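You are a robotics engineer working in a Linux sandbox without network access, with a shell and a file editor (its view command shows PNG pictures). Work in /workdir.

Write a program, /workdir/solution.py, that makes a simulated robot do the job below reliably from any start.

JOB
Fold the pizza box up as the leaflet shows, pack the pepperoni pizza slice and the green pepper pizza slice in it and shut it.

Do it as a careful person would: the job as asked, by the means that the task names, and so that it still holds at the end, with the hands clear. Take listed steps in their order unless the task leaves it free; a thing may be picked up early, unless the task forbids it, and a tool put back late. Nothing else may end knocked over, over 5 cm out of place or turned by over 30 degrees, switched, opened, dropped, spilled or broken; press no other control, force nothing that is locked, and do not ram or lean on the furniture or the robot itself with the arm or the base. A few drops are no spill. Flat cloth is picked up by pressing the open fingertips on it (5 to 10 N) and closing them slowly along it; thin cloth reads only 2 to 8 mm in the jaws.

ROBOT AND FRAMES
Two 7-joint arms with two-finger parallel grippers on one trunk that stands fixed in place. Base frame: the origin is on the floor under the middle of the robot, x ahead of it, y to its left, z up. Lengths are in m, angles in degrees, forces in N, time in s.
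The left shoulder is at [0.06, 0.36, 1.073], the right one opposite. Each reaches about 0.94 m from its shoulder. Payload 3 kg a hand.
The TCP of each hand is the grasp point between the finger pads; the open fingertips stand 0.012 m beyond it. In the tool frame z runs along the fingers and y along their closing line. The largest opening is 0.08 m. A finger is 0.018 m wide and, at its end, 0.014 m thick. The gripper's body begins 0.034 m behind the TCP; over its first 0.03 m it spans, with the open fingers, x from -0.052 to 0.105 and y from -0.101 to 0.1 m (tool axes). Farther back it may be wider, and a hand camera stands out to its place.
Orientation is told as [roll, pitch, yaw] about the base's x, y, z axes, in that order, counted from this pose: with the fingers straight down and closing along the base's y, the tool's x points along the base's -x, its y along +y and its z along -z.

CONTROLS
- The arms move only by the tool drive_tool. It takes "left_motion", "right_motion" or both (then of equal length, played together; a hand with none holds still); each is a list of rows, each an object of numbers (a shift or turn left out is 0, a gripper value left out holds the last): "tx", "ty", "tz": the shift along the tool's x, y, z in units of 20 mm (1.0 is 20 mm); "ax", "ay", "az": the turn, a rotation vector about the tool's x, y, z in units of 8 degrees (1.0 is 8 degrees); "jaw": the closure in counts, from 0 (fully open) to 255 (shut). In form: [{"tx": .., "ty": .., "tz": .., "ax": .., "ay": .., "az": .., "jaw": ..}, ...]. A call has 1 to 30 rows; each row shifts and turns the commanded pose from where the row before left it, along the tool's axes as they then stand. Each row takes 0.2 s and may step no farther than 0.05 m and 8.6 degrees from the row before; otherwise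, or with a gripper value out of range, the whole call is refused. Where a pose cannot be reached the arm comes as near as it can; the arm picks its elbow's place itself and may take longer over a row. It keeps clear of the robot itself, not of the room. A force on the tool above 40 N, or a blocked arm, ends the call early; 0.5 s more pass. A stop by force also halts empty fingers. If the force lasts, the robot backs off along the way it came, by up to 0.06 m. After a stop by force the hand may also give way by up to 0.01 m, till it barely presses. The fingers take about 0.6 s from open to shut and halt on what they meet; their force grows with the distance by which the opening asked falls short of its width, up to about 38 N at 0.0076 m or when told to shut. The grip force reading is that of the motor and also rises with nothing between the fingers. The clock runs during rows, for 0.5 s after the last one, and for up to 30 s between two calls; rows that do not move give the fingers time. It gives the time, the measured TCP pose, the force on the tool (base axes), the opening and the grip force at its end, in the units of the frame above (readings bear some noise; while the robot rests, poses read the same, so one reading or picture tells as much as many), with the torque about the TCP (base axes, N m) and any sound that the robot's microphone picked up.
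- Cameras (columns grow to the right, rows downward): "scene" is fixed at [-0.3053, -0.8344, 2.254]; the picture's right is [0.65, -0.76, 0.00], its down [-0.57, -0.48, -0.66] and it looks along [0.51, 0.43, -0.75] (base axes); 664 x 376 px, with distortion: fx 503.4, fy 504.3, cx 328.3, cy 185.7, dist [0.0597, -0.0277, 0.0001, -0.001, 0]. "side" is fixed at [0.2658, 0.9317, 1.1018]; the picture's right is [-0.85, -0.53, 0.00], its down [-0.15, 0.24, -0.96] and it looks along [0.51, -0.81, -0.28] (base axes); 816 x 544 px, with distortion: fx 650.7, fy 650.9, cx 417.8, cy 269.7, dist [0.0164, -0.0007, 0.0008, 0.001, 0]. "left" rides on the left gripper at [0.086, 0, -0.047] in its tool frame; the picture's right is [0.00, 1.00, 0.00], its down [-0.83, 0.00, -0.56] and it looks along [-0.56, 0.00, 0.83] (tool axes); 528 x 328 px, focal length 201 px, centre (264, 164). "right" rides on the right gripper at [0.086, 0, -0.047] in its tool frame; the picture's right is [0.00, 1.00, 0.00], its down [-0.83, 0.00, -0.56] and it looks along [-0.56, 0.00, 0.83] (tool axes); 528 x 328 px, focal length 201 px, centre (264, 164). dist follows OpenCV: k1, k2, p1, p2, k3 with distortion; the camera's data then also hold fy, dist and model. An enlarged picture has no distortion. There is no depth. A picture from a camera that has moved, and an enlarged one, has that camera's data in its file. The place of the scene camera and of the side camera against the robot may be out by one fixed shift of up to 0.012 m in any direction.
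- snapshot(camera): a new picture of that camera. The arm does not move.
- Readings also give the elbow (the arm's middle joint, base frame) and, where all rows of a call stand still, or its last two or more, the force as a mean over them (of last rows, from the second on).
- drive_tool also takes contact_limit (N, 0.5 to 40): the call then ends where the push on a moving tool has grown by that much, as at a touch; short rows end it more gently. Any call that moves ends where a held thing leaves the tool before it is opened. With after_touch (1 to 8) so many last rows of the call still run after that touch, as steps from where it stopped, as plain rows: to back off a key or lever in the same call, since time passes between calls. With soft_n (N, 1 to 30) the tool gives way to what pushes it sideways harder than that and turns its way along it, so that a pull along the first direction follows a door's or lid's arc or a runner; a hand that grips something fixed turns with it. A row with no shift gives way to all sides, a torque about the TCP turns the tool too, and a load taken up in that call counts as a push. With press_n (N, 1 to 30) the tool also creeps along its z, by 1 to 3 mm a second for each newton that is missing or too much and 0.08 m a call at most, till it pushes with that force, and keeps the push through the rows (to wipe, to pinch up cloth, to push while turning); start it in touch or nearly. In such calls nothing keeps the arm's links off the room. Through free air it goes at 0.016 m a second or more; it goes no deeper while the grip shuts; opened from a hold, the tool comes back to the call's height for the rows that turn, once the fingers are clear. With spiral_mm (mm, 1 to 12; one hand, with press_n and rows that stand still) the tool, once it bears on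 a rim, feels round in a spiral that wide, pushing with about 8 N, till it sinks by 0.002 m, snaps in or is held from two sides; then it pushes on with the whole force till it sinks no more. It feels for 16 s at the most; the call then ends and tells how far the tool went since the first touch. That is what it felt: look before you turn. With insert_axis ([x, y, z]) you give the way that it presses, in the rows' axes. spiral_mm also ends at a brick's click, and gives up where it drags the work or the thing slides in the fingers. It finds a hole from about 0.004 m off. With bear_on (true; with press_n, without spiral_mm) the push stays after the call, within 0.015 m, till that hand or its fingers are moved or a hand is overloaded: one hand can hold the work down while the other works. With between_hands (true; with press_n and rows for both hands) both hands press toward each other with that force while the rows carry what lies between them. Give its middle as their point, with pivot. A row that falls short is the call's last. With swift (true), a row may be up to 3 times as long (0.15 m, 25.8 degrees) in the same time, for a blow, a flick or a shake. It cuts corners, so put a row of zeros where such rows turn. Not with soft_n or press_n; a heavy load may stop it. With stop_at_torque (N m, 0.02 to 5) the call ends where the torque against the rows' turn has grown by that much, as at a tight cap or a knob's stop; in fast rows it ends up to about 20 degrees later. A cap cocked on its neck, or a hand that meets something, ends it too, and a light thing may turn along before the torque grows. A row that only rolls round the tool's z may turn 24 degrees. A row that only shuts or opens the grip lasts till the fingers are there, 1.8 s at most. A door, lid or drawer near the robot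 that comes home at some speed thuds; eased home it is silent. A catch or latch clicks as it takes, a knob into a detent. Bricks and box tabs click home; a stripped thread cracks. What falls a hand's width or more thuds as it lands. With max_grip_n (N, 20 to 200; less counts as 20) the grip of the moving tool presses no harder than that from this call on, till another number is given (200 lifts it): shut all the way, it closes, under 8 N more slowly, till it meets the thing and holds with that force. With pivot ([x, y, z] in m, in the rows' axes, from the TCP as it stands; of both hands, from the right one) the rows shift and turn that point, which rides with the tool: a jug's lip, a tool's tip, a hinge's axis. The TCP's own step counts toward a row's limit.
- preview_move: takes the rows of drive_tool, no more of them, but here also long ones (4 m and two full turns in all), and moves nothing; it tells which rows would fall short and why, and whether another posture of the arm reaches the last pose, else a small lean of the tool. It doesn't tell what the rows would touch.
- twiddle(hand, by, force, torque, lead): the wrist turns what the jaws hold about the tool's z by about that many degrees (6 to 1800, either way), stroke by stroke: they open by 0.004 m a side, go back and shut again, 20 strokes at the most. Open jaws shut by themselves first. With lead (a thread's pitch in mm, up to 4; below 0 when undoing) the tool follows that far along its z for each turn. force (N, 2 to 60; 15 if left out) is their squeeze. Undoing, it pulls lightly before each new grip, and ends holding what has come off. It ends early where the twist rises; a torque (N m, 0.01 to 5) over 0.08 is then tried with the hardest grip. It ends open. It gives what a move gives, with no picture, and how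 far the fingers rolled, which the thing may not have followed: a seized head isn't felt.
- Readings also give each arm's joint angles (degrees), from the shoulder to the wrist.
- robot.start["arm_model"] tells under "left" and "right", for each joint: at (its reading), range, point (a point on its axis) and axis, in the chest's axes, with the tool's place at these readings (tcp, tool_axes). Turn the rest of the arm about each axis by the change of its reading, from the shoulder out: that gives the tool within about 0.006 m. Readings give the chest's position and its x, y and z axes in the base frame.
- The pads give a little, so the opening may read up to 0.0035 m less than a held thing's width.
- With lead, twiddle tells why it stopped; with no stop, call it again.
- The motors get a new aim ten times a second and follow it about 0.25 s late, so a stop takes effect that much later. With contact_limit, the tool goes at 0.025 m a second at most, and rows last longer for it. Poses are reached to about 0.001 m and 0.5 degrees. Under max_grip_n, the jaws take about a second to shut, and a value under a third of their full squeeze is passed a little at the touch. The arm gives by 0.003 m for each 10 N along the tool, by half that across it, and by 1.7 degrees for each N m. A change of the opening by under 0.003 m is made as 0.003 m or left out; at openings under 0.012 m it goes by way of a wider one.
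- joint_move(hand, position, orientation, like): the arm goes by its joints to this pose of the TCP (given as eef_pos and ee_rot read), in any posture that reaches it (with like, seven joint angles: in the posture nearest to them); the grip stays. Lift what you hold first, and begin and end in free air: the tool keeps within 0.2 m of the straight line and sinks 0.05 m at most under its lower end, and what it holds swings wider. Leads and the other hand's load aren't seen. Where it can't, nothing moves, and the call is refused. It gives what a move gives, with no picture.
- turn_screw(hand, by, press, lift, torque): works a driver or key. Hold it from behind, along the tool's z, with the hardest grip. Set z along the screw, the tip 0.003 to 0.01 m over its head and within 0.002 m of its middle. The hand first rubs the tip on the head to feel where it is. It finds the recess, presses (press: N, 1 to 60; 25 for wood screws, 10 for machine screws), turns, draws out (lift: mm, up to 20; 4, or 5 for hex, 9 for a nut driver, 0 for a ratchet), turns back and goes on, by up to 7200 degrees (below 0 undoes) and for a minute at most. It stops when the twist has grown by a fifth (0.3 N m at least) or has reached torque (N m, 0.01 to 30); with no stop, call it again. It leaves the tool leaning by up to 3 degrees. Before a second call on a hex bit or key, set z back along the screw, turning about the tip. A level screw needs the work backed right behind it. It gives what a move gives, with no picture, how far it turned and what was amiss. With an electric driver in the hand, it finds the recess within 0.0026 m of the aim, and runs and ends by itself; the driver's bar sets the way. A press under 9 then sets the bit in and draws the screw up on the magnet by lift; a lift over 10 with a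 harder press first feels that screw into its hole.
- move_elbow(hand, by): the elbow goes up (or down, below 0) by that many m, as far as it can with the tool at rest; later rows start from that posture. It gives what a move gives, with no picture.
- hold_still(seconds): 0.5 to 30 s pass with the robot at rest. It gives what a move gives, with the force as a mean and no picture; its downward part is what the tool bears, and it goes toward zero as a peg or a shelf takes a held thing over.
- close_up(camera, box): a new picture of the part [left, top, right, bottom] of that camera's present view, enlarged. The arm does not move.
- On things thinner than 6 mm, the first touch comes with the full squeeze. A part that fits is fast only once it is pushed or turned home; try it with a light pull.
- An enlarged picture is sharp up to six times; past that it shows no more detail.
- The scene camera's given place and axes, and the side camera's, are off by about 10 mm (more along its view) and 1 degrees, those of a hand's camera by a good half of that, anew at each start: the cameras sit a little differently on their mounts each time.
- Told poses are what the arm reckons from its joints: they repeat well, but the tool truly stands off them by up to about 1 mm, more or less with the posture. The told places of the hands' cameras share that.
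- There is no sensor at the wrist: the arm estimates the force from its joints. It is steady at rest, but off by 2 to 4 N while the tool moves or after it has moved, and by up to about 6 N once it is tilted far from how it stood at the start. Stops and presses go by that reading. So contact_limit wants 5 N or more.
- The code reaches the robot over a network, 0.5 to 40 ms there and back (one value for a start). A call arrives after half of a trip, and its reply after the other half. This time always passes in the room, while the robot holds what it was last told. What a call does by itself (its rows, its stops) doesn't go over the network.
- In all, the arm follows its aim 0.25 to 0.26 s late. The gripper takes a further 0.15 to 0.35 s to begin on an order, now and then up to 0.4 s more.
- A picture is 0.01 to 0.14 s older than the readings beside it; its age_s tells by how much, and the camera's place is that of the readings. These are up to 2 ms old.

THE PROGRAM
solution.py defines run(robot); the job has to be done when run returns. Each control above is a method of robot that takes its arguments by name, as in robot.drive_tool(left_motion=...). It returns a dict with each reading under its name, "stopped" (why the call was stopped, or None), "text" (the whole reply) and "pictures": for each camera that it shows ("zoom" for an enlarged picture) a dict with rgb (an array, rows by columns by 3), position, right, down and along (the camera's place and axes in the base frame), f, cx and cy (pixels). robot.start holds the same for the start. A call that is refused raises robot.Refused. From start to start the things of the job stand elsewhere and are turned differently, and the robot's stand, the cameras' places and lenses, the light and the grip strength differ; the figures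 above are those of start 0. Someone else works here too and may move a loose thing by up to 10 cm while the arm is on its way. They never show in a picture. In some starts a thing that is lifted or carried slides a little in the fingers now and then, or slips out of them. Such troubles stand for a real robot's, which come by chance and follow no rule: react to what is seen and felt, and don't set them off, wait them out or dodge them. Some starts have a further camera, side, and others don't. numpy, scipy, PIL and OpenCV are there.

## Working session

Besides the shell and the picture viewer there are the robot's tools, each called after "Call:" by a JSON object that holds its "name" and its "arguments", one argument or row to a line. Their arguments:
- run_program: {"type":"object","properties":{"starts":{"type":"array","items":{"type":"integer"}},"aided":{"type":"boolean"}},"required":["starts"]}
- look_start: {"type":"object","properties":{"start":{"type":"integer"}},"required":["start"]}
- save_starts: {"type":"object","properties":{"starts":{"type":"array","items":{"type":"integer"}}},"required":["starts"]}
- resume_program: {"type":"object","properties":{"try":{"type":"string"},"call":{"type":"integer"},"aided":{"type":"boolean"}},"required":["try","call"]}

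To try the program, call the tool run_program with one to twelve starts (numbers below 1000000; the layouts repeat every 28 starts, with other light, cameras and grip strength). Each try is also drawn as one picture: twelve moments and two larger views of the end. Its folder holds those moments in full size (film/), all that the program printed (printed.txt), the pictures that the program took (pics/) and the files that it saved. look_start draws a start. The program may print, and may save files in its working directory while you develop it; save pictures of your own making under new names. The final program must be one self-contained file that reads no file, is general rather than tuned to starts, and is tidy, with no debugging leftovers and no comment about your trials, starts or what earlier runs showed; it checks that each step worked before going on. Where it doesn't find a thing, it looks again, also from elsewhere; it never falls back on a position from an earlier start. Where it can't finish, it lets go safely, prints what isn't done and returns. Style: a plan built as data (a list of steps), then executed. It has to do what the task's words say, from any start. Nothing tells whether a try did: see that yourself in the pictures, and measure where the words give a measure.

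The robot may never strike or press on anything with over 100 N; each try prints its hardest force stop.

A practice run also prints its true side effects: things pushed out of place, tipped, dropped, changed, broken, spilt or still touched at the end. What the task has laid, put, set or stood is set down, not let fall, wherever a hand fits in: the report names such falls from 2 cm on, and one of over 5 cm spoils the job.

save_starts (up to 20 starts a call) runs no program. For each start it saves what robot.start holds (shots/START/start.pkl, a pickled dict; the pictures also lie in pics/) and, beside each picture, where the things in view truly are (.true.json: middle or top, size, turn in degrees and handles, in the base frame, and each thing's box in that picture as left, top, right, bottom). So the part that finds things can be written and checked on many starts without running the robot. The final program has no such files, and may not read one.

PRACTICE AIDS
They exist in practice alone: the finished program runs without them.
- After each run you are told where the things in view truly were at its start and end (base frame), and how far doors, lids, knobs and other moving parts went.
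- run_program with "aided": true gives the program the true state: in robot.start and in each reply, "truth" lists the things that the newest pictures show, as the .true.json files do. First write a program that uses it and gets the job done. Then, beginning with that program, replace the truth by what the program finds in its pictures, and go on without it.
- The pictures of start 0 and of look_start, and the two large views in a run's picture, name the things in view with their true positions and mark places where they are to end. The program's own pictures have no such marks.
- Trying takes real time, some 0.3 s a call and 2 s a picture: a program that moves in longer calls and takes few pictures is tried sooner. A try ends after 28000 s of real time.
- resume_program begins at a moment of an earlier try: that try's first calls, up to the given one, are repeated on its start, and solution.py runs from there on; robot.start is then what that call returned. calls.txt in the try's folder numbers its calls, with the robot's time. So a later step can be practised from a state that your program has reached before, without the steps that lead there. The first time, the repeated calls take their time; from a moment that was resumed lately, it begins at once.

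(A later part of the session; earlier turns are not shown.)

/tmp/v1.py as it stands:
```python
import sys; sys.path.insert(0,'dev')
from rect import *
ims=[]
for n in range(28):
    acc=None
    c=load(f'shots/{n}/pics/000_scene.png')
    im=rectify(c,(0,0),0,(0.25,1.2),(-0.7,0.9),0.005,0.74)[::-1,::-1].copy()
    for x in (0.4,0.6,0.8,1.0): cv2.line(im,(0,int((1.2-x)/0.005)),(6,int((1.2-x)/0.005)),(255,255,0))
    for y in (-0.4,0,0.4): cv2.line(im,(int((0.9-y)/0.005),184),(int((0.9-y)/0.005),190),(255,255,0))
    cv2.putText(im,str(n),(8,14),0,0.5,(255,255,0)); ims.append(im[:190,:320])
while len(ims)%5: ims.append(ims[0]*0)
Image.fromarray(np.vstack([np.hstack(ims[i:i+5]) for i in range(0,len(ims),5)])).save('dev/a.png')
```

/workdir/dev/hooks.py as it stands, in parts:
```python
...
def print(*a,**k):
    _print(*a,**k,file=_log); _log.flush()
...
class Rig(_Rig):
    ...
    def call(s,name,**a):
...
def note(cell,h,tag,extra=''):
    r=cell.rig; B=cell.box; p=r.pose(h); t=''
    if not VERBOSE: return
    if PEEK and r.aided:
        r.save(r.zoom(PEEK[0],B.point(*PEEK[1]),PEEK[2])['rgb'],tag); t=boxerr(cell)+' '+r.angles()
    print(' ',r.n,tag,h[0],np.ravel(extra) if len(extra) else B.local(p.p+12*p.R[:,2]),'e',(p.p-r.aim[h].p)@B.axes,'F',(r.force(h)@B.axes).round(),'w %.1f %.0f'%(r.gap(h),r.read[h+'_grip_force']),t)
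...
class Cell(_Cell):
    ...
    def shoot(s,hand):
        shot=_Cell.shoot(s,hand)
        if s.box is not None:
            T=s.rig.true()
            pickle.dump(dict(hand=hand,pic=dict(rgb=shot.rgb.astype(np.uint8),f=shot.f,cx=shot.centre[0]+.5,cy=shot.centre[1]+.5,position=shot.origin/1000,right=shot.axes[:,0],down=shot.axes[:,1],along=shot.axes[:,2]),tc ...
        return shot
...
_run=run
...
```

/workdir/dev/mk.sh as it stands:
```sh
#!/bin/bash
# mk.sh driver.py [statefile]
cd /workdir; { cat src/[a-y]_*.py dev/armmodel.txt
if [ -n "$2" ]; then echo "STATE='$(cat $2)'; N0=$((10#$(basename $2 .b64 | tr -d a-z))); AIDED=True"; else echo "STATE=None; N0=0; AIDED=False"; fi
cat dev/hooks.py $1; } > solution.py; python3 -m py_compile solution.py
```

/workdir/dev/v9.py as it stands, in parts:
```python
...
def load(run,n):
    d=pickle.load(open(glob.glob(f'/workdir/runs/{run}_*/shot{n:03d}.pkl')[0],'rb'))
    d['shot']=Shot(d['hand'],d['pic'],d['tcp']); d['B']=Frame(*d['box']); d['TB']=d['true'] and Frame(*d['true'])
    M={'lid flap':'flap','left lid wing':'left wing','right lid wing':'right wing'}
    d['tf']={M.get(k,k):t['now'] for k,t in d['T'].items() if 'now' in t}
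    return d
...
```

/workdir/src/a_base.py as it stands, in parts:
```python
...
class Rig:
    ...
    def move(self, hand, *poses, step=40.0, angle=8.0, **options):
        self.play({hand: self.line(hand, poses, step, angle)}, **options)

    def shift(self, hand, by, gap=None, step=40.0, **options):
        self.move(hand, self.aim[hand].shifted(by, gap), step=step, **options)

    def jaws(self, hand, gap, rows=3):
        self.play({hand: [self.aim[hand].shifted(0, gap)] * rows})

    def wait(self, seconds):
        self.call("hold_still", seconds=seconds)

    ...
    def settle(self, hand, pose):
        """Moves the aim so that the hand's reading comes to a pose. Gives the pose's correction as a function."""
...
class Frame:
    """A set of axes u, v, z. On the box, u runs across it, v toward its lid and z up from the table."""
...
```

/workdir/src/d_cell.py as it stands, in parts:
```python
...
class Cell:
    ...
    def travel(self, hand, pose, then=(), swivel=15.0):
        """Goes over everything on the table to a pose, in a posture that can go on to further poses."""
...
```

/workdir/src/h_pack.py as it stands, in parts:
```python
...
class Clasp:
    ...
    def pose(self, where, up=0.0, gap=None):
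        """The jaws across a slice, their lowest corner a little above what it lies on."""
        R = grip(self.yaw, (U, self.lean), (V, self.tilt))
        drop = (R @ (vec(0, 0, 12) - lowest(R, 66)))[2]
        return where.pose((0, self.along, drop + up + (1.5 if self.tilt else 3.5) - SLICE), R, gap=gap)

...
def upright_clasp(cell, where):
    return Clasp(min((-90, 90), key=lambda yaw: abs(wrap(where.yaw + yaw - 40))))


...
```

Call:
{"name": "run_program", "arguments": {
  "starts": [0,16,21,3],
  "aided": true
}}

```text
start 0: the program ran to its end; ended at 902 s after 432 calls; force stops 0; side effects: none; picture: runs/071_start0/film.png
truly, at the start (base frame, m): pizza box middle [0.713, 0.284, 0.741], turned -180.0 degrees; pepperoni pizza slice middle [0.77, -0.177, 0.761], turned 80.0 degrees; pizza box inside top [0.713, 0.283, 0.743], turned -180.0 degrees; green pepper pizza slice middle [0.614, -0.141, 0.761], turned 75.0 degrees; pizza box right side middle [0.597, 0.284, 0.741], turned to 0.0 degrees (shut 90.0, open 0.0); pizza box right front ear middle [0.597, 0.407, 0.741], turned to -0.0 degrees (shut 90.0, open 0.0); pizza box right back ear middle [0.598, 0.164, 0.741], turned to 0.0 degrees (shut 90.0, open 0.0); pizza box front wall middle [0.713, 0.405, 0.741], turned to -0.0 degrees (shut 90.0, open 0.0); pizza box wall top middle [0.713, 0.433, 0.741], turned to -0.0 degrees (shut 90.0, open 0.0); pizza box back wall middle [0.713, 0.164, 0.741], turned to -0.0 degrees (shut 90.0, open 0.0); pizza box inner wall middle [0.713, 0.46, 0.741], turned to 0.0 degrees (shut 90.0, open 0.0); pizza box left side middle [0.829, 0.285, 0.741], turned to 0.0 degrees (shut 90.0, open 0.0); pizza box left front ear middle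 [0.828, 0.407, 0.741], turned to -0.0 degrees (shut 90.0, open 0.0); pizza box right lid wing middle [0.608, 0.045, 0.741], turned to 0.0 degrees (shut 90.0, open 0.0); pizza box left back ear middle [0.829, 0.165, 0.741], turned to 0.0 degrees (shut 90.0, open 0.0); pizza box lid middle [0.714, 0.048, 0.741], turned to 0.0 degrees (shut 90.0, open 0.0)
truly, at the end (base frame, m): pizza box middle [0.607, 0.155, 0.741], turned 77.0 degrees; pepperoni pizza slice middle [0.77, -0.177, 0.761], turned 80.0 degrees; pizza box inside top [0.605, 0.155, 0.743], turned 77.0 degrees; green pepper pizza slice middle [0.614, -0.141, 0.761], turned 75.0 degrees; pizza box right lid wing middle [0.428, 0.297, 0.833], turned to 57.3 degrees (shut 90.0, open 0.0); pizza box lid flap middle [0.329, 0.22, 0.889], turned to 65.6 degrees (shut 90.0, open 0.0); pizza box lid middle [0.399, 0.204, 0.818], turned to 2.6 degrees (shut 90.0, open 0.0); pizza box right back ear middle [0.529, 0.24, 0.766], turned to 84.6 degrees (shut 90.0, open 0.0)
truly, parts that move: pizza box right side turns from 90 (shut) to 0 (open) degrees: 0 at the start, 0 to 140.1 on the way, 88.7 at the end; pizza box right front ear turns from 90 (shut) to 0 (open) degrees: -0 at the start, -11.7 to 144.1 on the way, 89.6 at the end; pizza box right back ear turns from 90 (shut) to 0 (open) degrees: 0 at the start, -11.7 to 144.2 on the way, 84.6 at the end; pizza box front wall turns from 90 (shut) to 0 (open) degrees: -0 at the start, -0.1 to 90.8 on the way, 89.5 at the end; pizza box wall top turns from 90 (shut) to 0 (open) degrees: -0 at the start, -0 to 93.2 on the way, 79.8 at the end; pizza box back wall turns from 90 (shut) to 0 (open) degrees: -0 at the start, -2.5 to 84 on the way, 31.7 at the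 end; pizza box inner wall turns from 90 (shut) to 0 (open) degrees: 0 at the start, 0 to 113 on the way, 99.2 at the end; pizza box left side turns from 90 (shut) to 0 (open) degrees: 0 at the start, 0 to 143.3 on the way, 90 at the end

start 16: the program ran to its end; ended at 971 s after 476 calls; force stops 2, the hardest at 40 N; side effects: none; picture: runs/071_start16/film.png
truly, at the start (base frame, m): pizza box middle [0.571, 0.301, 0.741], turned -8.0 degrees; pepperoni pizza slice middle [0.789, -0.085, 0.761], turned 75.0 degrees; pizza box inside top [0.571, 0.303, 0.743], turned -8.0 degrees; green pepper pizza slice middle [0.637, -0.034, 0.761], turned 70.0 degrees; pizza box back wall middle [0.587, 0.421, 0.741], turned to -0.0 degrees (shut 90.0, open 0.0); pizza box left back ear middle [0.473, 0.436, 0.741], turned to 0.0 degrees (shut 90.0, open 0.0); pizza box right back ear middle [0.701, 0.404, 0.741], turned to 0.0 degrees (shut 90.0, open 0.0); pizza box left side middle [0.456, 0.317, 0.741], turned to 0.0 degrees (shut 90.0, open 0.0); pizza box lid middle [0.603, 0.535, 0.741], turned to 0.0 degrees (shut 90.0, open 0.0); pizza box right side middle [0.685, 0.285, 0.741], turned to 0.0 degrees (shut 90.0, open 0.0); serving board middle [0.713, -0.06, 0.746], turned 72.0 degrees; pizza box left lid wing middle [0.499, 0.553, 0.741], turned to 0.0 degrees (shut 90.0, open 0.0); pizza box right lid wing middle [0.708, 0.524, 0.741], turned to 0.0 degrees (shut 90.0, open 0.0); pizza box front wall middle [0.554, 0.182, 0.741], turned to -0.0 degrees (shut 90.0, open 0.0); pizza box left front ear middle [0.439, 0.196, 0.741], turned to -0.0 degrees (shut 90.0, open 0.0); pizza box wall top middle [0.55, 0.155, 0.741], turned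 to -0.0 degrees (shut 90.0, open 0.0)
truly, at the end (base frame, m): pizza box middle [0.549, 0.21, 0.741], turned 82.0 degrees; pepperoni pizza slice middle [0.789, -0.085, 0.761], turned 75.0 degrees; pizza box inside top [0.547, 0.21, 0.743], turned 82.0 degrees; green pepper pizza slice middle [0.637, -0.034, 0.761], turned 70.0 degrees; pizza box right lid wing middle [0.361, 0.336, 0.836], turned to 57.5 degrees (shut 90.0, open 0.0); pizza box lid flap middle [0.272, 0.251, 0.895], turned to 65.8 degrees (shut 90.0, open 0.0); pizza box lid middle [0.341, 0.241, 0.822], turned to 4.1 degrees (shut 90.0, open 0.0); pizza box right back ear middle [0.464, 0.288, 0.766], turned to 84.4 degrees (shut 90.0, open 0.0); pizza box right side middle [0.562, 0.301, 0.766], turned to 89.5 degrees (shut 90.0, open 0.0); pizza box back wall middle [0.433, 0.227, 0.754], turned to 32.4 degrees (shut 90.0, open 0.0)
truly, parts that move: pizza box back wall turns from 90 (shut) to 0 (open) degrees: -0 at the start, -2.6 to 82.8 on the way, 32.4 at the end; pizza box left back ear turns from 90 (shut) to 0 (open) degrees: 0 at the start, -10 to 142.9 on the way, 85.2 at the end; pizza box right back ear turns from 90 (shut) to 0 (open) degrees: 0 at the start, -20 to 142.4 on the way, 84.4 at the end; pizza box left side turns from 90 (shut) to 0 (open) degrees: 0 at the start, 0 to 139.3 on the way, 90 at the end; pizza box lid turns from 90 (shut) to 0 (open) degrees: 0 at the start, -1.6 to 18.3 on the way, 4.1 at the end; pizza box right side turns from 90 (shut) to 0 (open) degrees: 0 at the start, 0 to 143.3 on the way, 89.5 at the end; pizza box left lid wing turns from 90 (shut) to 0 (open) degrees: 0 at the start, 0 to 0.1 on the way, 0.1 at the end; pizza box right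 lid wing turns from 90 (shut) to 0 (open) degrees: 0 at the start, -0.2 to 99.3 on the way, 57.5 at the end

start 21: the program ran to its end; ended at 1049 s after 527 calls; force stops 3, the hardest at 40 N; side effects: pepper slice on the floor; pepper slice was dropped, not set down; green pepper pizza slice was let fall 104 cm into its place; picture: runs/071_start21/film.png
truly, at the start (base frame, m): pizza box middle [0.644, 0.249, 0.741], turned 3.0 degrees; pepperoni pizza slice middle [0.862, -0.058, 0.761], turned 175.0 degrees; pizza box inside top [0.644, 0.251, 0.743], turned 3.0 degrees; green pepper pizza slice middle [0.839, -0.216, 0.761], turned 170.0 degrees; pizza box back wall middle [0.638, 0.369, 0.741], turned to -0.0 degrees (shut 90.0, open 0.0); pizza box left back ear middle [0.522, 0.363, 0.741], turned to 0.0 degrees (shut 90.0, open 0.0); pizza box left side middle [0.529, 0.242, 0.741], turned to 0.0 degrees (shut 90.0, open 0.0); pizza box lid middle [0.631, 0.485, 0.741], turned to 0.0 degrees (shut 90.0, open 0.0); pizza box right back ear middle [0.753, 0.375, 0.741], turned to 0.0 degrees (shut 90.0, open 0.0); pizza box left lid wing middle [0.525, 0.482, 0.741], turned to 0.0 degrees (shut 90.0, open 0.0); pizza box right side middle [0.76, 0.255, 0.741], turned to 0.0 degrees (shut 90.0, open 0.0); pizza box right lid wing middle [0.737, 0.494, 0.741], turned to 0.0 degrees (shut 90.0, open 0.0); pizza box front wall middle [0.651, 0.128, 0.741], turned to -0.0 degrees (shut 90.0, open 0.0); pizza box left front ear middle [0.536, 0.12, 0.741], turned to -0.0 degrees (shut 90.0, open 0.0); pizza box wall top middle [0.652, 0.101, 0.741], turned to -0.0 degrees (shut 90.0, open 0.0); pizza box right front ear middle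 [0.766, 0.133, 0.741], turned to -0.0 degrees (shut 90.0, open 0.0)
truly, at the end (base frame, m): pizza box middle [0.623, 0.112, 0.741], turned 81.0 degrees; pepperoni pizza slice middle [0.862, -0.058, 0.761], turned 175.0 degrees; pizza box inside top [0.621, 0.112, 0.743], turned 81.0 degrees; green pepper pizza slice middle [0.397, -0.5, 0.009], turned 90.0 degrees; pizza box right lid wing middle [0.438, 0.241, 0.837], turned to 57.1 degrees (shut 90.0, open 0.0); pizza box lid flap middle [0.346, 0.158, 0.895], turned to 65.4 degrees (shut 90.0, open 0.0); pizza box lid middle [0.415, 0.146, 0.823], turned to 1.3 degrees (shut 90.0, open 0.0)
truly, parts that move: pizza box back wall turns from 90 (shut) to 0 (open) degrees: -0 at the start, -2.6 to 85.3 on the way, 34.6 at the end; pizza box left back ear turns from 90 (shut) to 0 (open) degrees: 0 at the start, -14 to 144.1 on the way, 85.7 at the end; pizza box left side turns from 90 (shut) to 0 (open) degrees: 0 at the start, 0 to 141.3 on the way, 90.2 at the end; pizza box lid turns from 90 (shut) to 0 (open) degrees: 0 at the start, -1.8 to 15.2 on the way, 1.3 at the end; pizza box right back ear turns from 90 (shut) to 0 (open) degrees: 0 at the start, -17.3 to 142.2 on the way, 84.9 at the end; pizza box left lid wing turns from 90 (shut) to 0 (open) degrees: 0 at the start, -0.1 to 99.2 on the way, 57.5 at the end; pizza box right side turns from 90 (shut) to 0 (open) degrees: 0 at the start, 0 to 142.3 on the way, 89.6 at the end; pizza box right lid wing turns from 90 (shut) to 0 (open) degrees: 0 at the start, 0 to 98.5 on the way, 57.1 at the end

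start 3: the program ran to its end; ended at 1042 s after 525 calls; force stops 1, the hardest at 40 N; side effects: pepperoni slice on the floor; pepperoni slice was dropped, not set down; pepperoni pizza slice was let fall 102 cm into its place; picture: runs/071_start3/film.png
truly, at the start (base frame, m): pizza box middle [0.7, 0.198, 0.741], turned -8.0 degrees; pepperoni pizza slice middle [0.737, -0.217, 0.761], turned -95.0 degrees; pizza box inside top [0.7, 0.2, 0.743], turned -8.0 degrees; green pepper pizza slice middle [0.896, -0.24, 0.761], turned -100.0 degrees; pizza box left side middle [0.585, 0.214, 0.741], turned to 0.0 degrees (shut 90.0, open 0.0); pizza box left back ear middle [0.602, 0.333, 0.741], turned to 0.0 degrees (shut 90.0, open 0.0); pizza box back wall middle [0.716, 0.318, 0.741], turned to -0.0 degrees (shut 90.0, open 0.0); pizza box left front ear middle [0.569, 0.092, 0.741], turned to -0.0 degrees (shut 90.0, open 0.0); pizza box left lid wing middle [0.627, 0.45, 0.741], turned to 0.0 degrees (shut 90.0, open 0.0); pizza box front wall middle [0.684, 0.079, 0.741], turned to -0.0 degrees (shut 90.0, open 0.0); pizza box lid middle [0.732, 0.432, 0.741], turned to 0.0 degrees (shut 90.0, open 0.0); pizza box wall top middle [0.68, 0.051, 0.741], turned to -0.0 degrees (shut 90.0, open 0.0); pizza box inner wall middle [0.676, 0.025, 0.741], turned to 0.0 degrees (shut 90.0, open 0.0); pizza box right side middle [0.815, 0.183, 0.741], turned to 0.0 degrees (shut 90.0, open 0.0); pizza box right back ear middle [0.83, 0.302, 0.741], turned to 0.0 degrees (shut 90.0, open 0.0); pizza box right lid wing middle [0.837, 0.421, 0.741], turned to 0.0 degrees (shut 90.0, open 0.0)
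truly, at the end (base frame, m): pizza box middle [0.659, 0.049, 0.741], turned 82.0 degrees; pepperoni pizza slice middle [0.397, -0.5, 0.009], turned -90.0 degrees; pizza box inside top [0.658, 0.049, 0.743], turned 82.0 degrees; green pepper pizza slice middle [0.896, -0.24, 0.761], turned -100.0 degrees; pizza box right lid wing middle [0.473, 0.173, 0.839], turned to 57.3 degrees (shut 90.0, open 0.0)
truly, parts that move: pizza box left side turns from 90 (shut) to 0 (open) degrees: 0 at the start, 0 to 140.1 on the way, 89.9 at the end; pizza box left back ear turns from 90 (shut) to 0 (open) degrees: 0 at the start, -11.6 to 144.3 on the way, 85.4 at the end; pizza box back wall turns from 90 (shut) to 0 (open) degrees: -0 at the start, -2.5 to 82.5 on the way, 33.9 at the end; pizza box left front ear turns from 90 (shut) to 0 (open) degrees: -0 at the start, -11.6 to 147.2 on the way, 89.6 at the end; pizza box left lid wing turns from 90 (shut) to 0 (open) degrees: 0 at the start, 0 to 99.1 on the way, 57.5 at the end; pizza box front wall turns from 90 (shut) to 0 (open) degrees: -0 at the start, -0.1 to 90.8 on the way, 89.5 at the end; pizza box lid turns from 90 (shut) to 0 (open) degrees: 0 at the start, -1.7 to 16.3 on the way, 3.7 at the end; pizza box wall top turns from 90 (shut) to 0 (open) degrees: -0 at the start, -0.1 to 90.2 on the way, 79.4 at the end
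```

```bash
cd /workdir; cat > dev/sum.sh <<'E'
#!/bin/bash
# sum.sh N : brief log of the last N runs
cd /workdir; for d in $(ls -d runs/* | tail -$1); do echo "== $d"; python3 - $d <<'P'
import sys,re
worst=0;st=''
for l in open(sys.argv[1]+'/log.txt'):
    l=l.rstrip()
    if l.startswith('STATE'): st=l; continue
    if l.startswith('MERIT'):
        m=[int(x) for x in re.findall(r'-?\d+',l)]
        if max(m[1:])<=m[0]+8: continue
    if l.startswith('LOOK'):
        e=re.search(r'err \[(.*?)\]',l); mv=float(re.search(r'moved ([\d.]+)',l).group(1)); g,w=map(int,re.search(r'\[ *(\d+) +(\d+)\] ',l[l.index('moved'):]).groups())
        e=[abs(float(x)) for x in e.group(1).split()] if e else [0,0,0]
        if max(e[:2])<3.5 and e[2]<1 and mv<10 and w<0.1*g: continue
    if l.startswith('SLICE'):
        continue
    if l.startswith('SOUND') and 'click' in l: continue
    if st: print(st[6:]); st=''
    print('   ',l[:170])
P
done
E
chmod +x dev/sum.sh; dev/sum.sh 4
```

```text
== runs/071_start0
8 gauge the left camera
    CAL 19 left [-2.8 -0.2  2.7  0.2  0.3  0.4] err [-0.6  0.6  0. ]
86 fold up the other side
    SLIDE [727.8 279.3 179.5] -> [690.  360.  179.5] [690. 360.   0.] [650. 200.   0.] left 1 -90
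    LOOK 89 l [724. 274. 179.] moved 7.0 err [5.6 7.5 0.2] [122   0] Rside=91 | Rside=83
    LOOK 101 l [656. 199.   0.] moved 6.3 err [8.4 8.1 0. ] [197   7] Rside=92 | Rside=83
    LOOK 104 l [649. 191.   0.] moved 10.7 err [1.6 0.  0.1] [116   0] Rside=86 | Rside=83
169 gauge the right camera
    CAL 180 right [ 6.6  4.4 15.7  0.5 -0.3 -0.4] err [-1.8  1.3  0.1]
207 fold in the front ears
    SLIDE [670.1 190.3  -0. ] -> [650.1 186.9  -1.7] [630.  183.4  -3.3] [610. 180.  -5.] left -1 -90
275 raise the back wall and the lid
    SLIDE [612.7 181.3  -3.9] -> [621.8 170.9   4. ] [630.9 160.4  12. ] [640. 150.  20.] right -1 90
308 bend the lid's flap
    LOOK 331 r [636. 152.  21.] moved 3.9 err [-0.1  3.8 -0. ] [114   0] bwall=32 flap=66 lid=4 | bwall=33 flap=66
331 bend the lid's right wing
    SLIDE [636.4 151.9  20.7] -> [630.  160.   20.7] [630.  160.   75.5] [610.  150.   75.5] right -1 -90
    LOOK 346 r [610. 146.  76.] moved 5.0 err [-3.  -3.9  0.4] [130   0] bwall=32 flap=66 lid=4 | bwall=32 lid=3
369 bend the lid's left wing
    Could not bend the lid's left wing: a pose was out of reach.
385 bend the lid's left wing
    LOOK 387 l [612. 150.  76.] moved 4.2 err [ 0.4 -5.1 -0.1] [174   0] bwall=32 flap=66 lid=4 Rwing=58 | bwall=32 lid=3 flap=66 Rwing=57
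    Could not bend the lid's left wing: a pose was out of reach.
400 bend the lid's left wing
    LOOK 402 l [612. 150.  77.] moved 3.8 err [-0.2 -4.8 -0. ] [174   0] bwall=33 flap=66 lid=4 Rwing=58 | bwall=32 lid=3 flap=66 Rwing=57
    Could not bend the lid's left wing: a pose was out of reach.
415 bend the lid's left wing
    LOOK 417 l [611. 151.  77.] moved 1.9 err [ 0.2 -3.8 -0.1] [175   0] bwall=33 flap=66 lid=4 Rwing=58 | bwall=32 lid=3 flap=66 Rwing=57
    Could not bend the lid's left wing: a pose was out of reach.
    Not done: bend the lid's left wing; pack one slice; pack the other slice; swing the lid over with its wings inside; shut the lid with its flap inside.
    TIMES 801 68 {'joint_move': 111, 'njoint_move': 49, 'snapshot': 27, 'nsnapshot': 53, 'drive_tool': 488, 'ndrive_tool': 317, 'hold_still': 85, 'nhold_still': 13}
== runs/071_start16
8 gauge the left camera
    CAL 20 left [ 6.1  1.9  9.2 -0.4 -0.1  0.5] err [-2.2  0.4  0.2]
20 fold up one side
    STOP 50 drive_tool stopped in row 2 (left hand): the force on the tool passed its limit at 40 N (the readings are from after the stop); the commanded pose is now the meas
    Could not fold up one side: stopped in row 2 (left hand): the force on the tool passed its limit at 40 N (the readings are from after the stop); the commanded pose is now
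56 fold up one side
    STOP 67 drive_tool stopped in row 3 (left hand): the force on the tool passed its limit at 40 N (the readings are from after the stop); the commanded pose is now the meas
    Could not fold up one side: stopped in row 3 (left hand): the force on the tool passed its limit at 40 N (the readings are from after the stop); the commanded pose is now
120 fold up the other side
    LOST 187 left [108  20] Lside=82 Rbear=-6 Rfear=-6 Rside=85
    Could not fold up the other side: the box is not where it was.
192 gauge the right camera
    LOOK 194 l [566. 304.  -8.] moved 6.1 err [-2.2  0.2  0.2] [83 11] Lside=83 Rside=86 | Lside=82 Rbear=-6 Rfear=-6 Rside=85
    CAL 204 right [-2.5 -6.4  3.4  0.1 -0.1 -0.2] err [-1.   1.   0.1]
204 fold in the back ears
    SLIDE [567.4 304.9  -8. ] -> [561.6 300.   -7. ] [555.8 295.   -6. ] [550. 290.  -5.] left -1 -90
307 raise the back wall and the lid
    SLIDE [551.5 289.6  -4.6] -> [574.4 249.8   2.8] [597.2 209.9  10.1] [620.  170.   17.5] left -1 -90
367 bend the lid's right wing
    SLIDE [619.9 169.3  17.6] -> [570.  200.   17.6] [570. 200.  80.] [550. 200.  80.] left -1 -90
    LOOK 373 l [617. 165.  17.] moved 5.8 err [-4.  -3.1 -0. ] [92  1] bwall=34 flap=66 lid=4 | bwall=34 lid=5
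410 bend the lid's left wing
    Could not bend the lid's left wing: a pose was out of reach.
426 bend the lid's left wing
    LOOK 432 l [546. 206.  81.] moved 5.8 err [ 3.9  1.1 -0.1] [96  3] bwall=35 flap=66 lid=4 Rwing=58 | bwall=33 lid=4 Rwing=58
    Could not bend the lid's left wing: a pose was out of reach.
442 bend the lid's left wing
    Could not bend the lid's left wing: a pose was out of reach.
458 bend the lid's left wing
    Could not bend the lid's left wing: a pose was out of reach.
    Not done: bend the lid's left wing; pack one slice; pack the other slice; swing the lid over with its wings inside; shut the lid with its flap inside.
    TIMES 806 76 {'joint_move': 116, 'njoint_move': 60, 'snapshot': 29, 'nsnapshot': 55, 'drive_tool': 489, 'ndrive_tool': 348, 'hold_still': 83, 'nhold_still': 13}
== runs/071_start21
8 gauge the left camera
    CAL 19 left [  3.6  -1.8 -11.3   0.1   0.6  -0.6] err [-0.2  2.   0.1]
19 fold up one side
    STOP 49 drive_tool stopped in row 3 (left hand): the force on the tool passed its limit at 40 N (the readings are from after the stop); the commanded pose is now the meas
    Could not fold up one side: stopped in row 3 (left hand): the force on the tool passed its limit at 40 N (the readings are from after the stop); the commanded pose is now
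55 fold up one side
    STOP 79 drive_tool stopped in row 4 (left hand): the force on the tool passed its limit at 40 N (the readings are from after the stop); the commanded pose is now the meas
    Could not fold up one side: stopped in row 4 (left hand): the force on the tool passed its limit at 40 N (the readings are from after the stop); the commanded pose is now
110 fold up the other side
    STOP 163 drive_tool stopped in row 2 (left hand): the force on the tool passed its limit at 40 N (the readings are from after the stop); the commanded pose is now the mea
    Could not fold up the other side: stopped in row 2 (left hand): the force on the tool passed its limit at 40 N (the readings are from after the stop); the commanded pose 
169 fold up the other side
    LOOK 194 l [645. 251.   3.] moved 4.9 err [1.4 2.5 0.1] [134  15] Lside=86 Rside=86 | Lside=83 Rbear=-4 Rfear=-4 Rside=84
194 gauge the right camera
    CAL 205 right [ -1.1  -2.1 -11.2  -0.2   0.5  -0.2] err [ 0.1  0.4 -0.2]
232 fold in the front ears
    SLIDE [643.8 249.7   3.3] -> [635.8 199.8   2.9] [627.9 149.9   2.4] [620. 100.   2.] left -1 -90
274 roll the front wall over the ears and lock it
    STOP 291 drive_tool stopped in row 9 (right hand): the held thing left the tool; the commanded pose is now the measured one
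344 bend the lid's right wing
    SLIDE [613.   97.6   2.1] -> [630.  120.    2.1] [630. 120.  80.] [630. 110.  80.] left -1 -90
    LOOK 350 l [612.  93.   2.] moved 4.6 err [-1.4 -4.   0.1] [166   0] bwall=38 flap=66 | bwall=35 lid=2
    LOOK 361 l [629. 109.  80.] moved 2.0 err [-0.5 -5.1  0.2] [163   0] bwall=38 flap=66 | bwall=34 lid=2
386 bend the lid's left wing
    LOOK 392 l [623. 112.  80.] moved 6.1 err [ 3.7  0.3 -0.2] [138  11] bwall=38 flap=66 Rwing=58 | bwall=35 Rwing=57
411 pack one slice
    LOOK 431 r [628. 111.  81.] moved 6.3 err [-0.4 -4.9  0.1] [91  0] bwall=35 flap=66 Lwing=58 Rwing=58 | bwall=35 Rwing=57
    Could not pack one slice: the green pepper slice is not in the jaws.
    SOUND 438 heard: thud
438 pack one slice
    SOUND 439 heard: thud
    LOOK 440 l [628. 113.  81.] moved 2.9 err [ 2.1 -4.4  0.3] [175   0] bwall=36 flap=66 Lwing=58 Rwing=59 | bwall=35 flap=65 Rwing=57
    Could not pack one slice: the green pepper slice is not to be seen.
467 pack one slice
    LOOK 469 l [627. 113.  81.] moved 1.2 err [ 1.7 -3.5  0.2] [178   0] bwall=37 flap=66 Lwing=58 Rwing=60 | bwall=35 flap=65 Rwing=57
    Could not pack one slice: the green pepper slice is not to be seen.
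496 pack one slice
    Could not pack one slice: the green pepper slice is not to be seen.
    Not done: pack one slice; pack the other slice; swing the lid over with its wings inside; shut the lid with its flap inside.
    TIMES 881 89 {'joint_move': 156, 'njoint_move': 84, 'snapshot': 42, 'nsnapshot': 77, 'drive_tool': 481, 'ndrive_tool': 352, 'hold_still': 94, 'nhold_still': 14}
== runs/071_start3
8 gauge the left camera
    CAL 19 left [ 0.   3.1 -7.4  0.5  0.4 -0.5] err [-0.1 -0.5 -0. ]
19 fold up one side
    LOOK 86 l [707. 197.  -8.] moved 2.3 err [-4.3  0.7 -0.7] [151   0] Lside=87 | Lside=83
86 fold up the other side
    STOP 139 drive_tool stopped in row 2 (left hand): the force on the tool passed its limit at 40 N (the readings are from after the stop); the commanded pose is now the mea
    Could not fold up the other side: stopped in row 2 (left hand): the force on the tool passed its limit at 40 N (the readings are from after the stop); the commanded pose 
170 gauge the right camera
    CAL 181 right [ 1.7 -0.5  1.8 -0.5  0.3 -0.3] err [1.  0.7 0. ]
181 fold in the back ears
    SLIDE [695.8 199.7  -8.2] -> [680.5 169.8  -7.1] [665.3 139.9  -6.1] [650. 110.  -5.] left -1 -90
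253 roll the front wall over the ears and lock it
    STOP 270 drive_tool stopped in row 3 (right hand): the held thing left the tool; the commanded pose is now the measured one
    STOP 271 drive_tool stopped in row 2 (right hand): the held thing left the tool; the commanded pose is now the measured one
283 raise the back wall and the lid
    SLIDE [651.3 109.   -4.9] -> [660.9 122.6   2.5] [670.4 136.3  10. ] [680.  150.   17.5] left -1 -90
342 bend the lid's right wing
    SLIDE [682.1 148.5  17.1] -> [690.  120.   17.1] [690. 120.  82.] [660.  50.  82.] left -1 -90
409 pack one slice
    Could not pack one slice: the pepperoni slice is not in the jaws.
    SOUND 436 heard: thud
436 pack one slice
    SOUND 437 heard: thud
    LOOK 438 l [663.  47.  82.] moved 3.7 err [-1.3 -3.7  0. ] [174   0] bwall=35 flap=66 Lwing=58 lid=4 Rwing=58 | bwall=34 Lwing=58 lid=4 flap=66 Rwing=57
    Could not pack one slice: the pepperoni slice is not to be seen.
465 pack one slice
    Could not pack one slice: the pepperoni slice is not to be seen.
494 pack one slice
    LOOK 496 l [663.  47.  82.] moved 0.4 err [-0.8 -3.8 -0.1] [175   0] bwall=37 flap=66 Lwing=58 lid=4 Rwing=58 | bwall=34 lid=4 flap=66 Rwing=57
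    Could not pack one slice: the pepperoni slice is not to be seen.
    Not done: pack one slice; pack the other slice; swing the lid over with its wings inside; shut the lid with its flap inside.
    TIMES 876 85 {'joint_move': 149, 'njoint_move': 82, 'snapshot': 40, 'nsnapshot': 76, 'drive_tool': 493, 'ndrive_tool': 353, 'hold_still': 92, 'nhold_still': 14}
```

```bash
cd /workdir; grep -h "SLICE" runs/071_start21/log.txt | head -4; grep -h "SLICE" runs/071_start3/log.txt | head -4; ls runs/071_start21/pics | tail -50 | head -12; cat dev/tile.py; cat dev/v9.py; sed -n 40,52p runs/071_start16/calls.txt
```

```text
SLICE green pepper [ 840.4 -216.5  766. ] 169.5 0.7692007422447205 err [-1.4  0.3  5.  -0.5]
SLICE take [ 840.1 -212.9  766. ] 169.5 0.7521066665649414 err [-0.5 -3.2  5.  -0.5]
SLICE in hand 2.3 53.0 0.45 err [ -2.7 -55.7  13.9 175.5]
SLICE green pepper [650.4 125.7 754. ] -12.000000000000037 0.4285012185573578 err [ 625.7 -253.4  745.  -102. ]
SLICE pepperoni [ 739.  -216.1  766. ] -96.00000000000001 0.8184189200401306 err [-1.   1.9  5.  -1. ]
SLICE take [ 740.  -216.2  766. ] -94.50000000000001 0.7679504156112671 err [-1.1  2.9  5.   0.5]
SLICE in hand 0.2 25.0 0.54 err [ -1.4 -20.8   8.3 179. ]
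SLICE pepperoni [653.6  58.1 766. ] -58.5 0.333563894033432 err [-558.1  256.6  757.    31.5]
481_right.json
481_right.png
490_left.json
490_left.png
494_right.json
494_right.png
497_right.json
497_right.png
500_right.json
500_right.png
503_right.json
503_right.png
import sys
from PIL import Image
# tile.py cols width files...
cols=int(sys.argv[1]); w=int(sys.argv[2]); fs=sys.argv[3:]
ims=[Image.open(f).convert('RGB') for f in fs]
ims=[i.resize((w,int(i.size[1]*w/i.size[0])),Image.LANCZOS) for i in ims]
h=max(i.size[1] for i in ims); rows=(len(ims)+cols-1)//cols
W=Image.new('RGB',(w*cols,h*rows))
from PIL import ImageDraw
d=ImageDraw.Draw(W)
for k,i in enumerate(ims):
    W.paste(i,(w*(k%cols),h*(k//cols))); d.text((w*(k%cols)+2,h*(k//cols)+2),fs[k].split('/')[-1][:-4],fill=(255,255,0))
W.save('/workdir/dev/a.png')
exec(open('/workdir/dev/v1.py').read())
import glob
def load(run,n):
    d=pickle.load(open(glob.glob(f'/workdir/runs/{run}_*/shot{n:03d}.pkl')[0],'rb'))
    d['shot']=Shot(d['hand'],d['pic'],d['tcp']); d['B']=Frame(*d['box']); d['TB']=d['true'] and Frame(*d['true'])
    M={'lid flap':'flap','left lid wing':'left wing','right lid wing':'right wing'}
    d['tf']={M.get(k,k):t['now'] for k,t in d['T'].items() if 'now' in t}
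    return d
def err(B,T): return np.r_[T.local(B.origin)[:2],wrap(B.yaw-T.yaw)]
if __name__=='__main__' and len(sys.argv)>2:
    ims=[]
    for n in sys.argv[2:]:
        d=load(sys.argv[1],int(n)); T=d['TB'] or d['B']
        loose={k:2. for k,a in d['folds'].items() if a}
        for g,f in((d['B'],d['folds']),(T,{**d['folds'],**d['tf']})):
            B,F,_,fits=fit_box([d['shot']],d['mount'],g,f,loose); print(n,err(B,T),sum(fits.values()))
        ims.append(draw(d['shot'].corrected(d['mount']),T,{**d['folds'],**d['tf']},1.5))
    cv2.imwrite('/workdir/dev/a.png',np.vstack([np.hstack((ims+[0*ims[0]])[i:i+2]) for i in range(0,len(ims),2)])[...,::-1])
40 88.6 s drive_tool
41 89.9 s drive_tool
42 91.7 s drive_tool
43 91.7 s snapshot
44 93.9 s drive_tool
45 95.8 s drive_tool
46 96.9 s drive_tool
47 97.6 s drive_tool
48 99.9 s drive_tool
49 100.7 s drive_tool
50 101.5 s drive_tool
51 103.0 s drive_tool
52 104.5 s drive_tool
```

```bash
cd /workdir; ls runs/071_start21/pics/43*png runs/071_start3/pics/4[23]*png; python3 dev/tile.py 2 700 runs/071_start21/pics/432_right.png runs/071_start3/pics/430_right.png
```

```text
runs/071_start21/pics/433_right.png
runs/071_start3/pics/434_right.pngTraceback (most recent call last):
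  File "/workdir/dev/tile.py", line 5, in <module>
    ims=[Image.open(f).convert('RGB') for f in fs]
         ~~~~~~~~~~^^^
    fp = builtins.open(filename, "rb")
FileNotFoundError: [Errno 2] No such file or directory: 'runs/071_start21/pics/432_right.png'
```

View /workdir/dev/a.png

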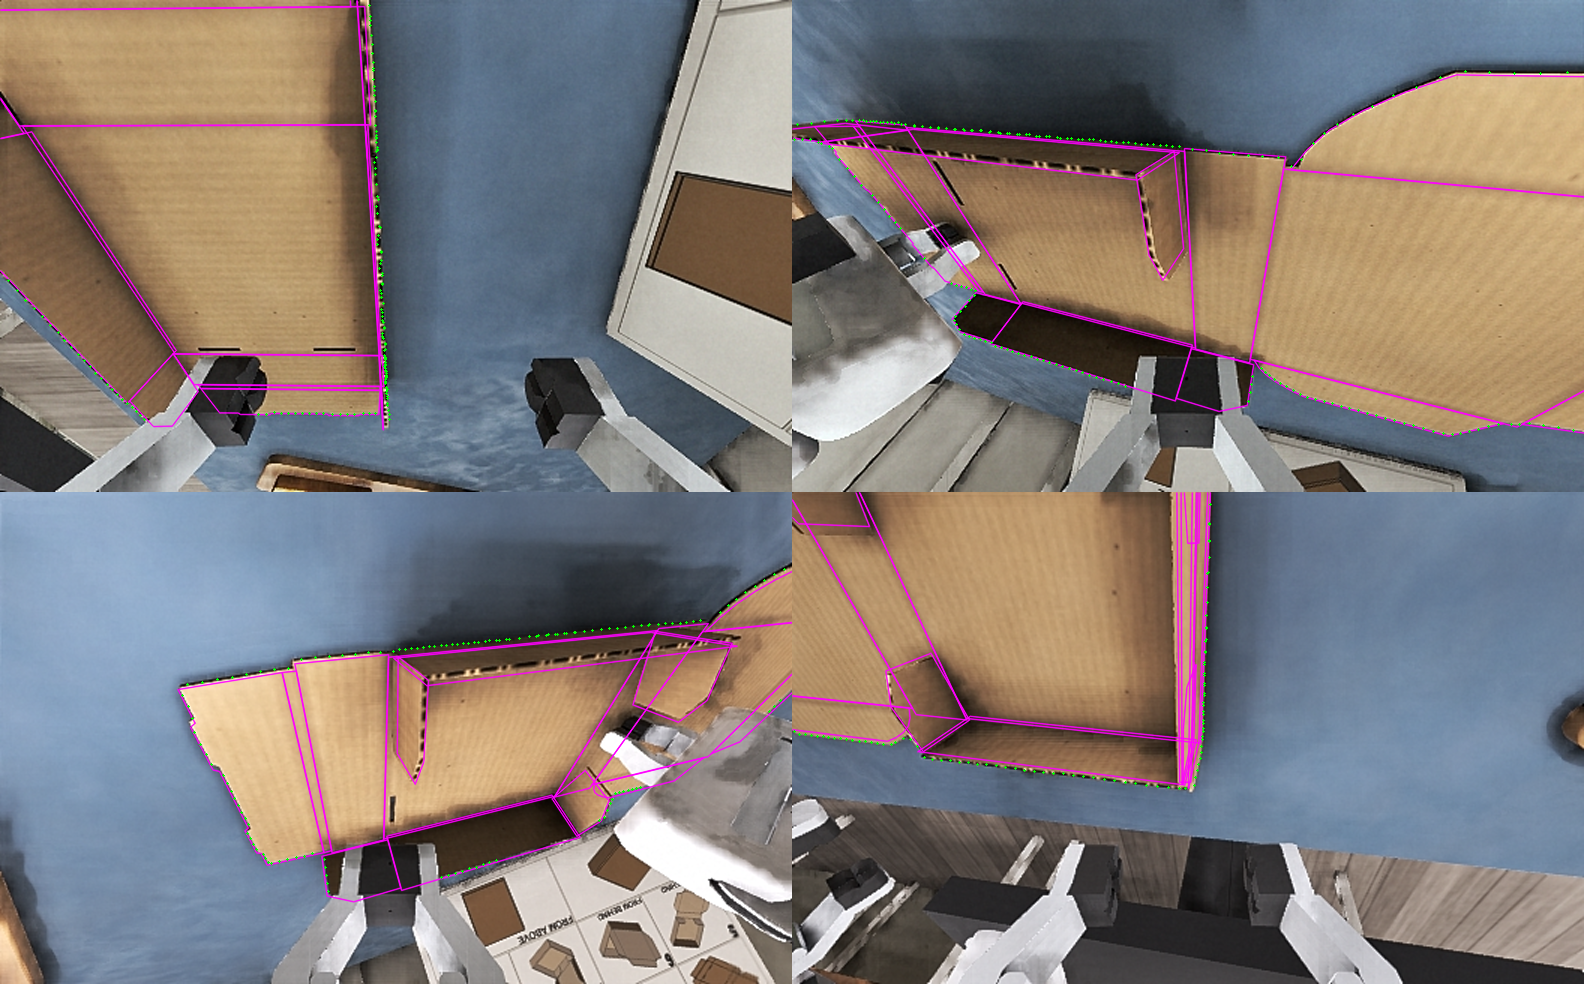

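```bash
cd /workdir; python3 dev/tile.py 2 600 runs/071_start21/pics/433_right.png runs/071_start3/pics/434_right.png
```

```text
(no output)
```

View /workdir/dev/a.png

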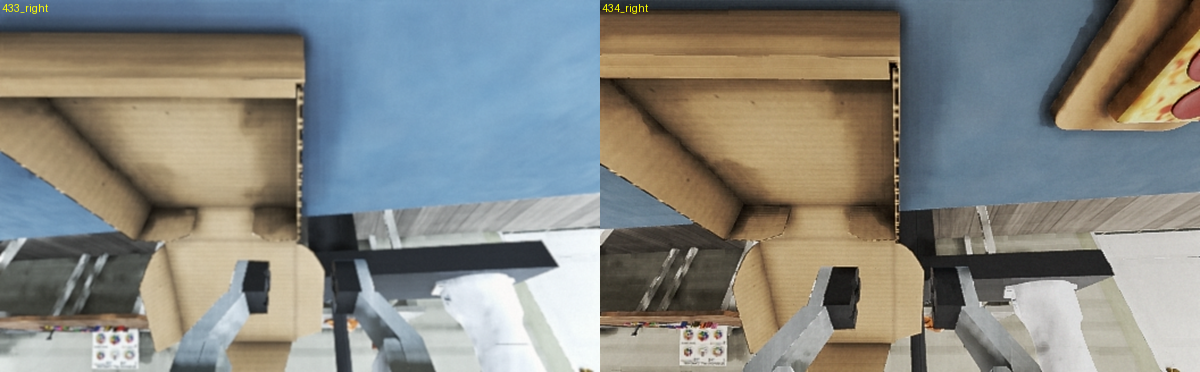

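```bash
cd /workdir; ls runs/071_start21/shot43* runs/071_start3/shot4[23]*; cat > dev/shots.py <<'E'
import sys,pickle,cv2,numpy as np
ims=[]
for a in sys.argv[1:]:
    r,n=a.split(':'); d=pickle.load(open('/workdir/runs/%s/shot%03d.pkl'%(r,int(n)),'rb')); im=d['pic']['rgb'].copy(); cv2.putText(im,a,(3,12),0,0.45,(255,255,0),1); ims.append(im)
cv2.imwrite('/workdir/dev/a.png',np.vstack([np.hstack((ims+[0*ims[0]])[i:i+2]) for i in range(0,len(ims),2)])[...,::-1])
E
python3 dev/shots.py 071_start21:432 071_start3:430
```

```text
runs/071_start21/shot431.pkl
runs/071_start21/shot432.pkl
runs/071_start3/shot429.pkl
runs/071_start3/shot430.pkl
runs/071_start3/shot438.pkl
```

View /workdir/dev/a.png

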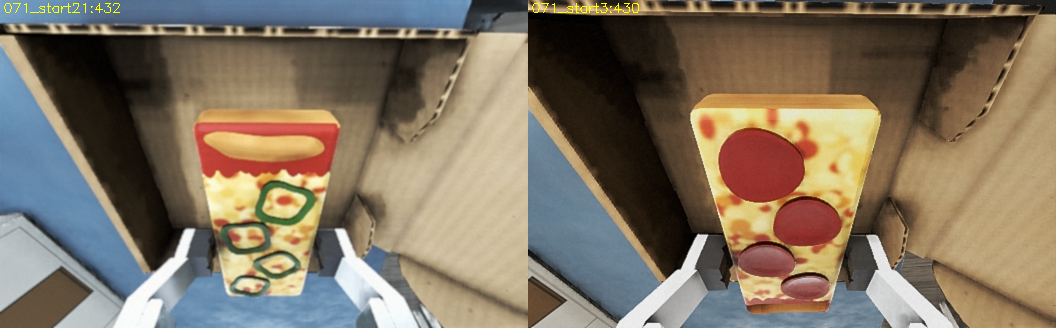

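```bash
cd /workdir; python3 - <<'E'
import pickle,glob,numpy as np
np.set_printoptions(precision=1,suppress=True,linewidth=200)
for r,ns in (('071_start21',(417,431,432)),('071_start3',(415,429,430)),('070_start1',(389,418))):
  for f in sorted(glob.glob(f'runs/{r}/shot*.pkl')):
    d=pickle.load(open(f,'rb'))
    if not (min(ns)-5<=d['n']<=max(ns)) or (r[:3]=='070' and d['n'] not in ns): continue
    for k,t in d['T'].items():
        if 'slice' in k and t['n']==d['n'] and np.linalg.norm(1000*np.array(t['centre'])-d['tcp'])<140: print(r,d['n'],k[:5],1000*np.array(t['centre'])-d['tcp'],{a:b for a,b in t.items() if a not in('name','centre','box','n')})
E
sed -n 1,30p runs/071_start21/printed.txt | cut -c1-200; grep -n "STOP" runs/071_start*/log.txt | cut -c1-60
```

```text
071_start21 417 green [  20.7   11.1 -135.7] {'size': [0.054, 0.13, 0.018], 'yaw': 170.0, 'tilt': 0, 'foot_top_z': [0.752, 0.77]}
071_start21 421 green [ -1.3   0.7 -77.6] {'size': [0.054, 0.13, 0.018], 'yaw': 170.0, 'tilt': 0, 'foot_top_z': [0.752, 0.77]}
071_start21 431 green [ -0.5  -3.7 -14.4] {'size': [0.054, 0.13, 0.018], 'yaw': 171.0, 'tilt': 0, 'foot_top_z': [0.804, 0.823]}
071_start21 432 green [ -0.5  -2.7 -15.4] {'size': [0.054, 0.13, 0.018], 'yaw': 171.0, 'tilt': 0, 'foot_top_z': [0.804, 0.823]}
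071_start3 415 peppe [   0.9    3.7 -135.2] {'size': [0.054, 0.13, 0.018], 'yaw': -95.0, 'tilt': 0, 'foot_top_z': [0.752, 0.77]}
071_start3 419 peppe [ -1.6  -0.5 -76.5] {'size': [0.054, 0.13, 0.018], 'yaw': -95.0, 'tilt': 0, 'foot_top_z': [0.752, 0.77]}
071_start3 429 peppe [ 0.7 -4.3 -9.8] {'size': [0.054, 0.13, 0.018], 'yaw': -8.0, 'tilt': 0, 'foot_top_z': [0.806, 0.825]}
071_start3 430 peppe [ 0.7 -4.3 -9.8] {'size': [0.054, 0.13, 0.018], 'yaw': -8.0, 'tilt': 0, 'foot_top_z': [0.806, 0.825]}
070_start1 389 peppe [ 0.1 -2.6 -6.8] {'size': [0.054, 0.13, 0.018], 'yaw': -10.0, 'tilt': 0, 'foot_top_z': [0.811, 0.83]}
070_start1 418 green [  0.6  -2.8 -10.7] {'size': [0.054, 0.13, 0.018], 'yaw': -10.0, 'tilt': 0, 'foot_top_z': [0.808, 0.826]}
runs/071_start16/log.txt:7:STOP 50 drive_tool stopped in row
runs/071_start16/log.txt:13:STOP 67 drive_tool stopped in ro
runs/071_start21/log.txt:7:STOP 49 drive_tool stopped in row
runs/071_start21/log.txt:13:STOP 79 drive_tool stopped in ro
runs/071_start21/log.txt:27:STOP 163 drive_tool stopped in r
runs/071_start21/log.txt:55:STOP 291 drive_tool stopped in r
runs/071_start3/log.txt:17:STOP 139 drive_tool stopped in ro
runs/071_start3/log.txt:45:STOP 270 drive_tool stopped in ro
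runs/071_start3/log.txt:46:STOP 271 drive_tool stopped in ro
```

```bash
cd /workdir; cat > dev/e34.py <<'E'
def run(robot):
    global VERBOSE, STOP_AT
    VERBOSE=1
    T={t['name']:t for t in robot.start['truth']}
    y=round(1000*T['pizza box']['centre'][1])
    if y in(301,249):
        STOP_AT='other side'
        try: _run(robot)
        except Enough: pass
        return
    c=Cell(robot); r=c.rig; c.box=Frame((*(1000*np.array(T['pizza box']['centre'][:2])),740),0)
    nm='pepperoni pizza slice'; h='right'
    asks={87:(53,52.5,52,52,52),213:(52.3,51.5,51),119:(50,48,0)}[y]
    for ask in asks:
        c.shoot(h); t=r.T[nm]; W=Frame((*(1000*np.array(t['centre'][:2])),766),t['yaw']); k=upright_clasp(c,W)
        c.travel(h,k.pose(W,70,76)); r.move(h,k.pose(W,25),k.pose(W),step=12); r.settle(h,k.pose(W))
        for g in(64,60,56.5,ask): r.jaws(h,g,4)
        note(c,h,'ask %s'%ask); r.move(h,k.pose(W,15),step=4); out=[]
        for i in range(3):
            r.call('snapshot',camera=h); out.append((1000*np.array(r.T[nm]['centre'])-r.pose(h).p)[2]); 
            if i<2: r.wait(5)
        note(c,h,'held',out); print(r.T[nm]['size'])
        r.move(h,k.pose(W),step=4); r.jaws(h,62,4); r.shift(h,90*Z)
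E
dev/mk.sh dev/e34.py
```

```text
(no output)
```

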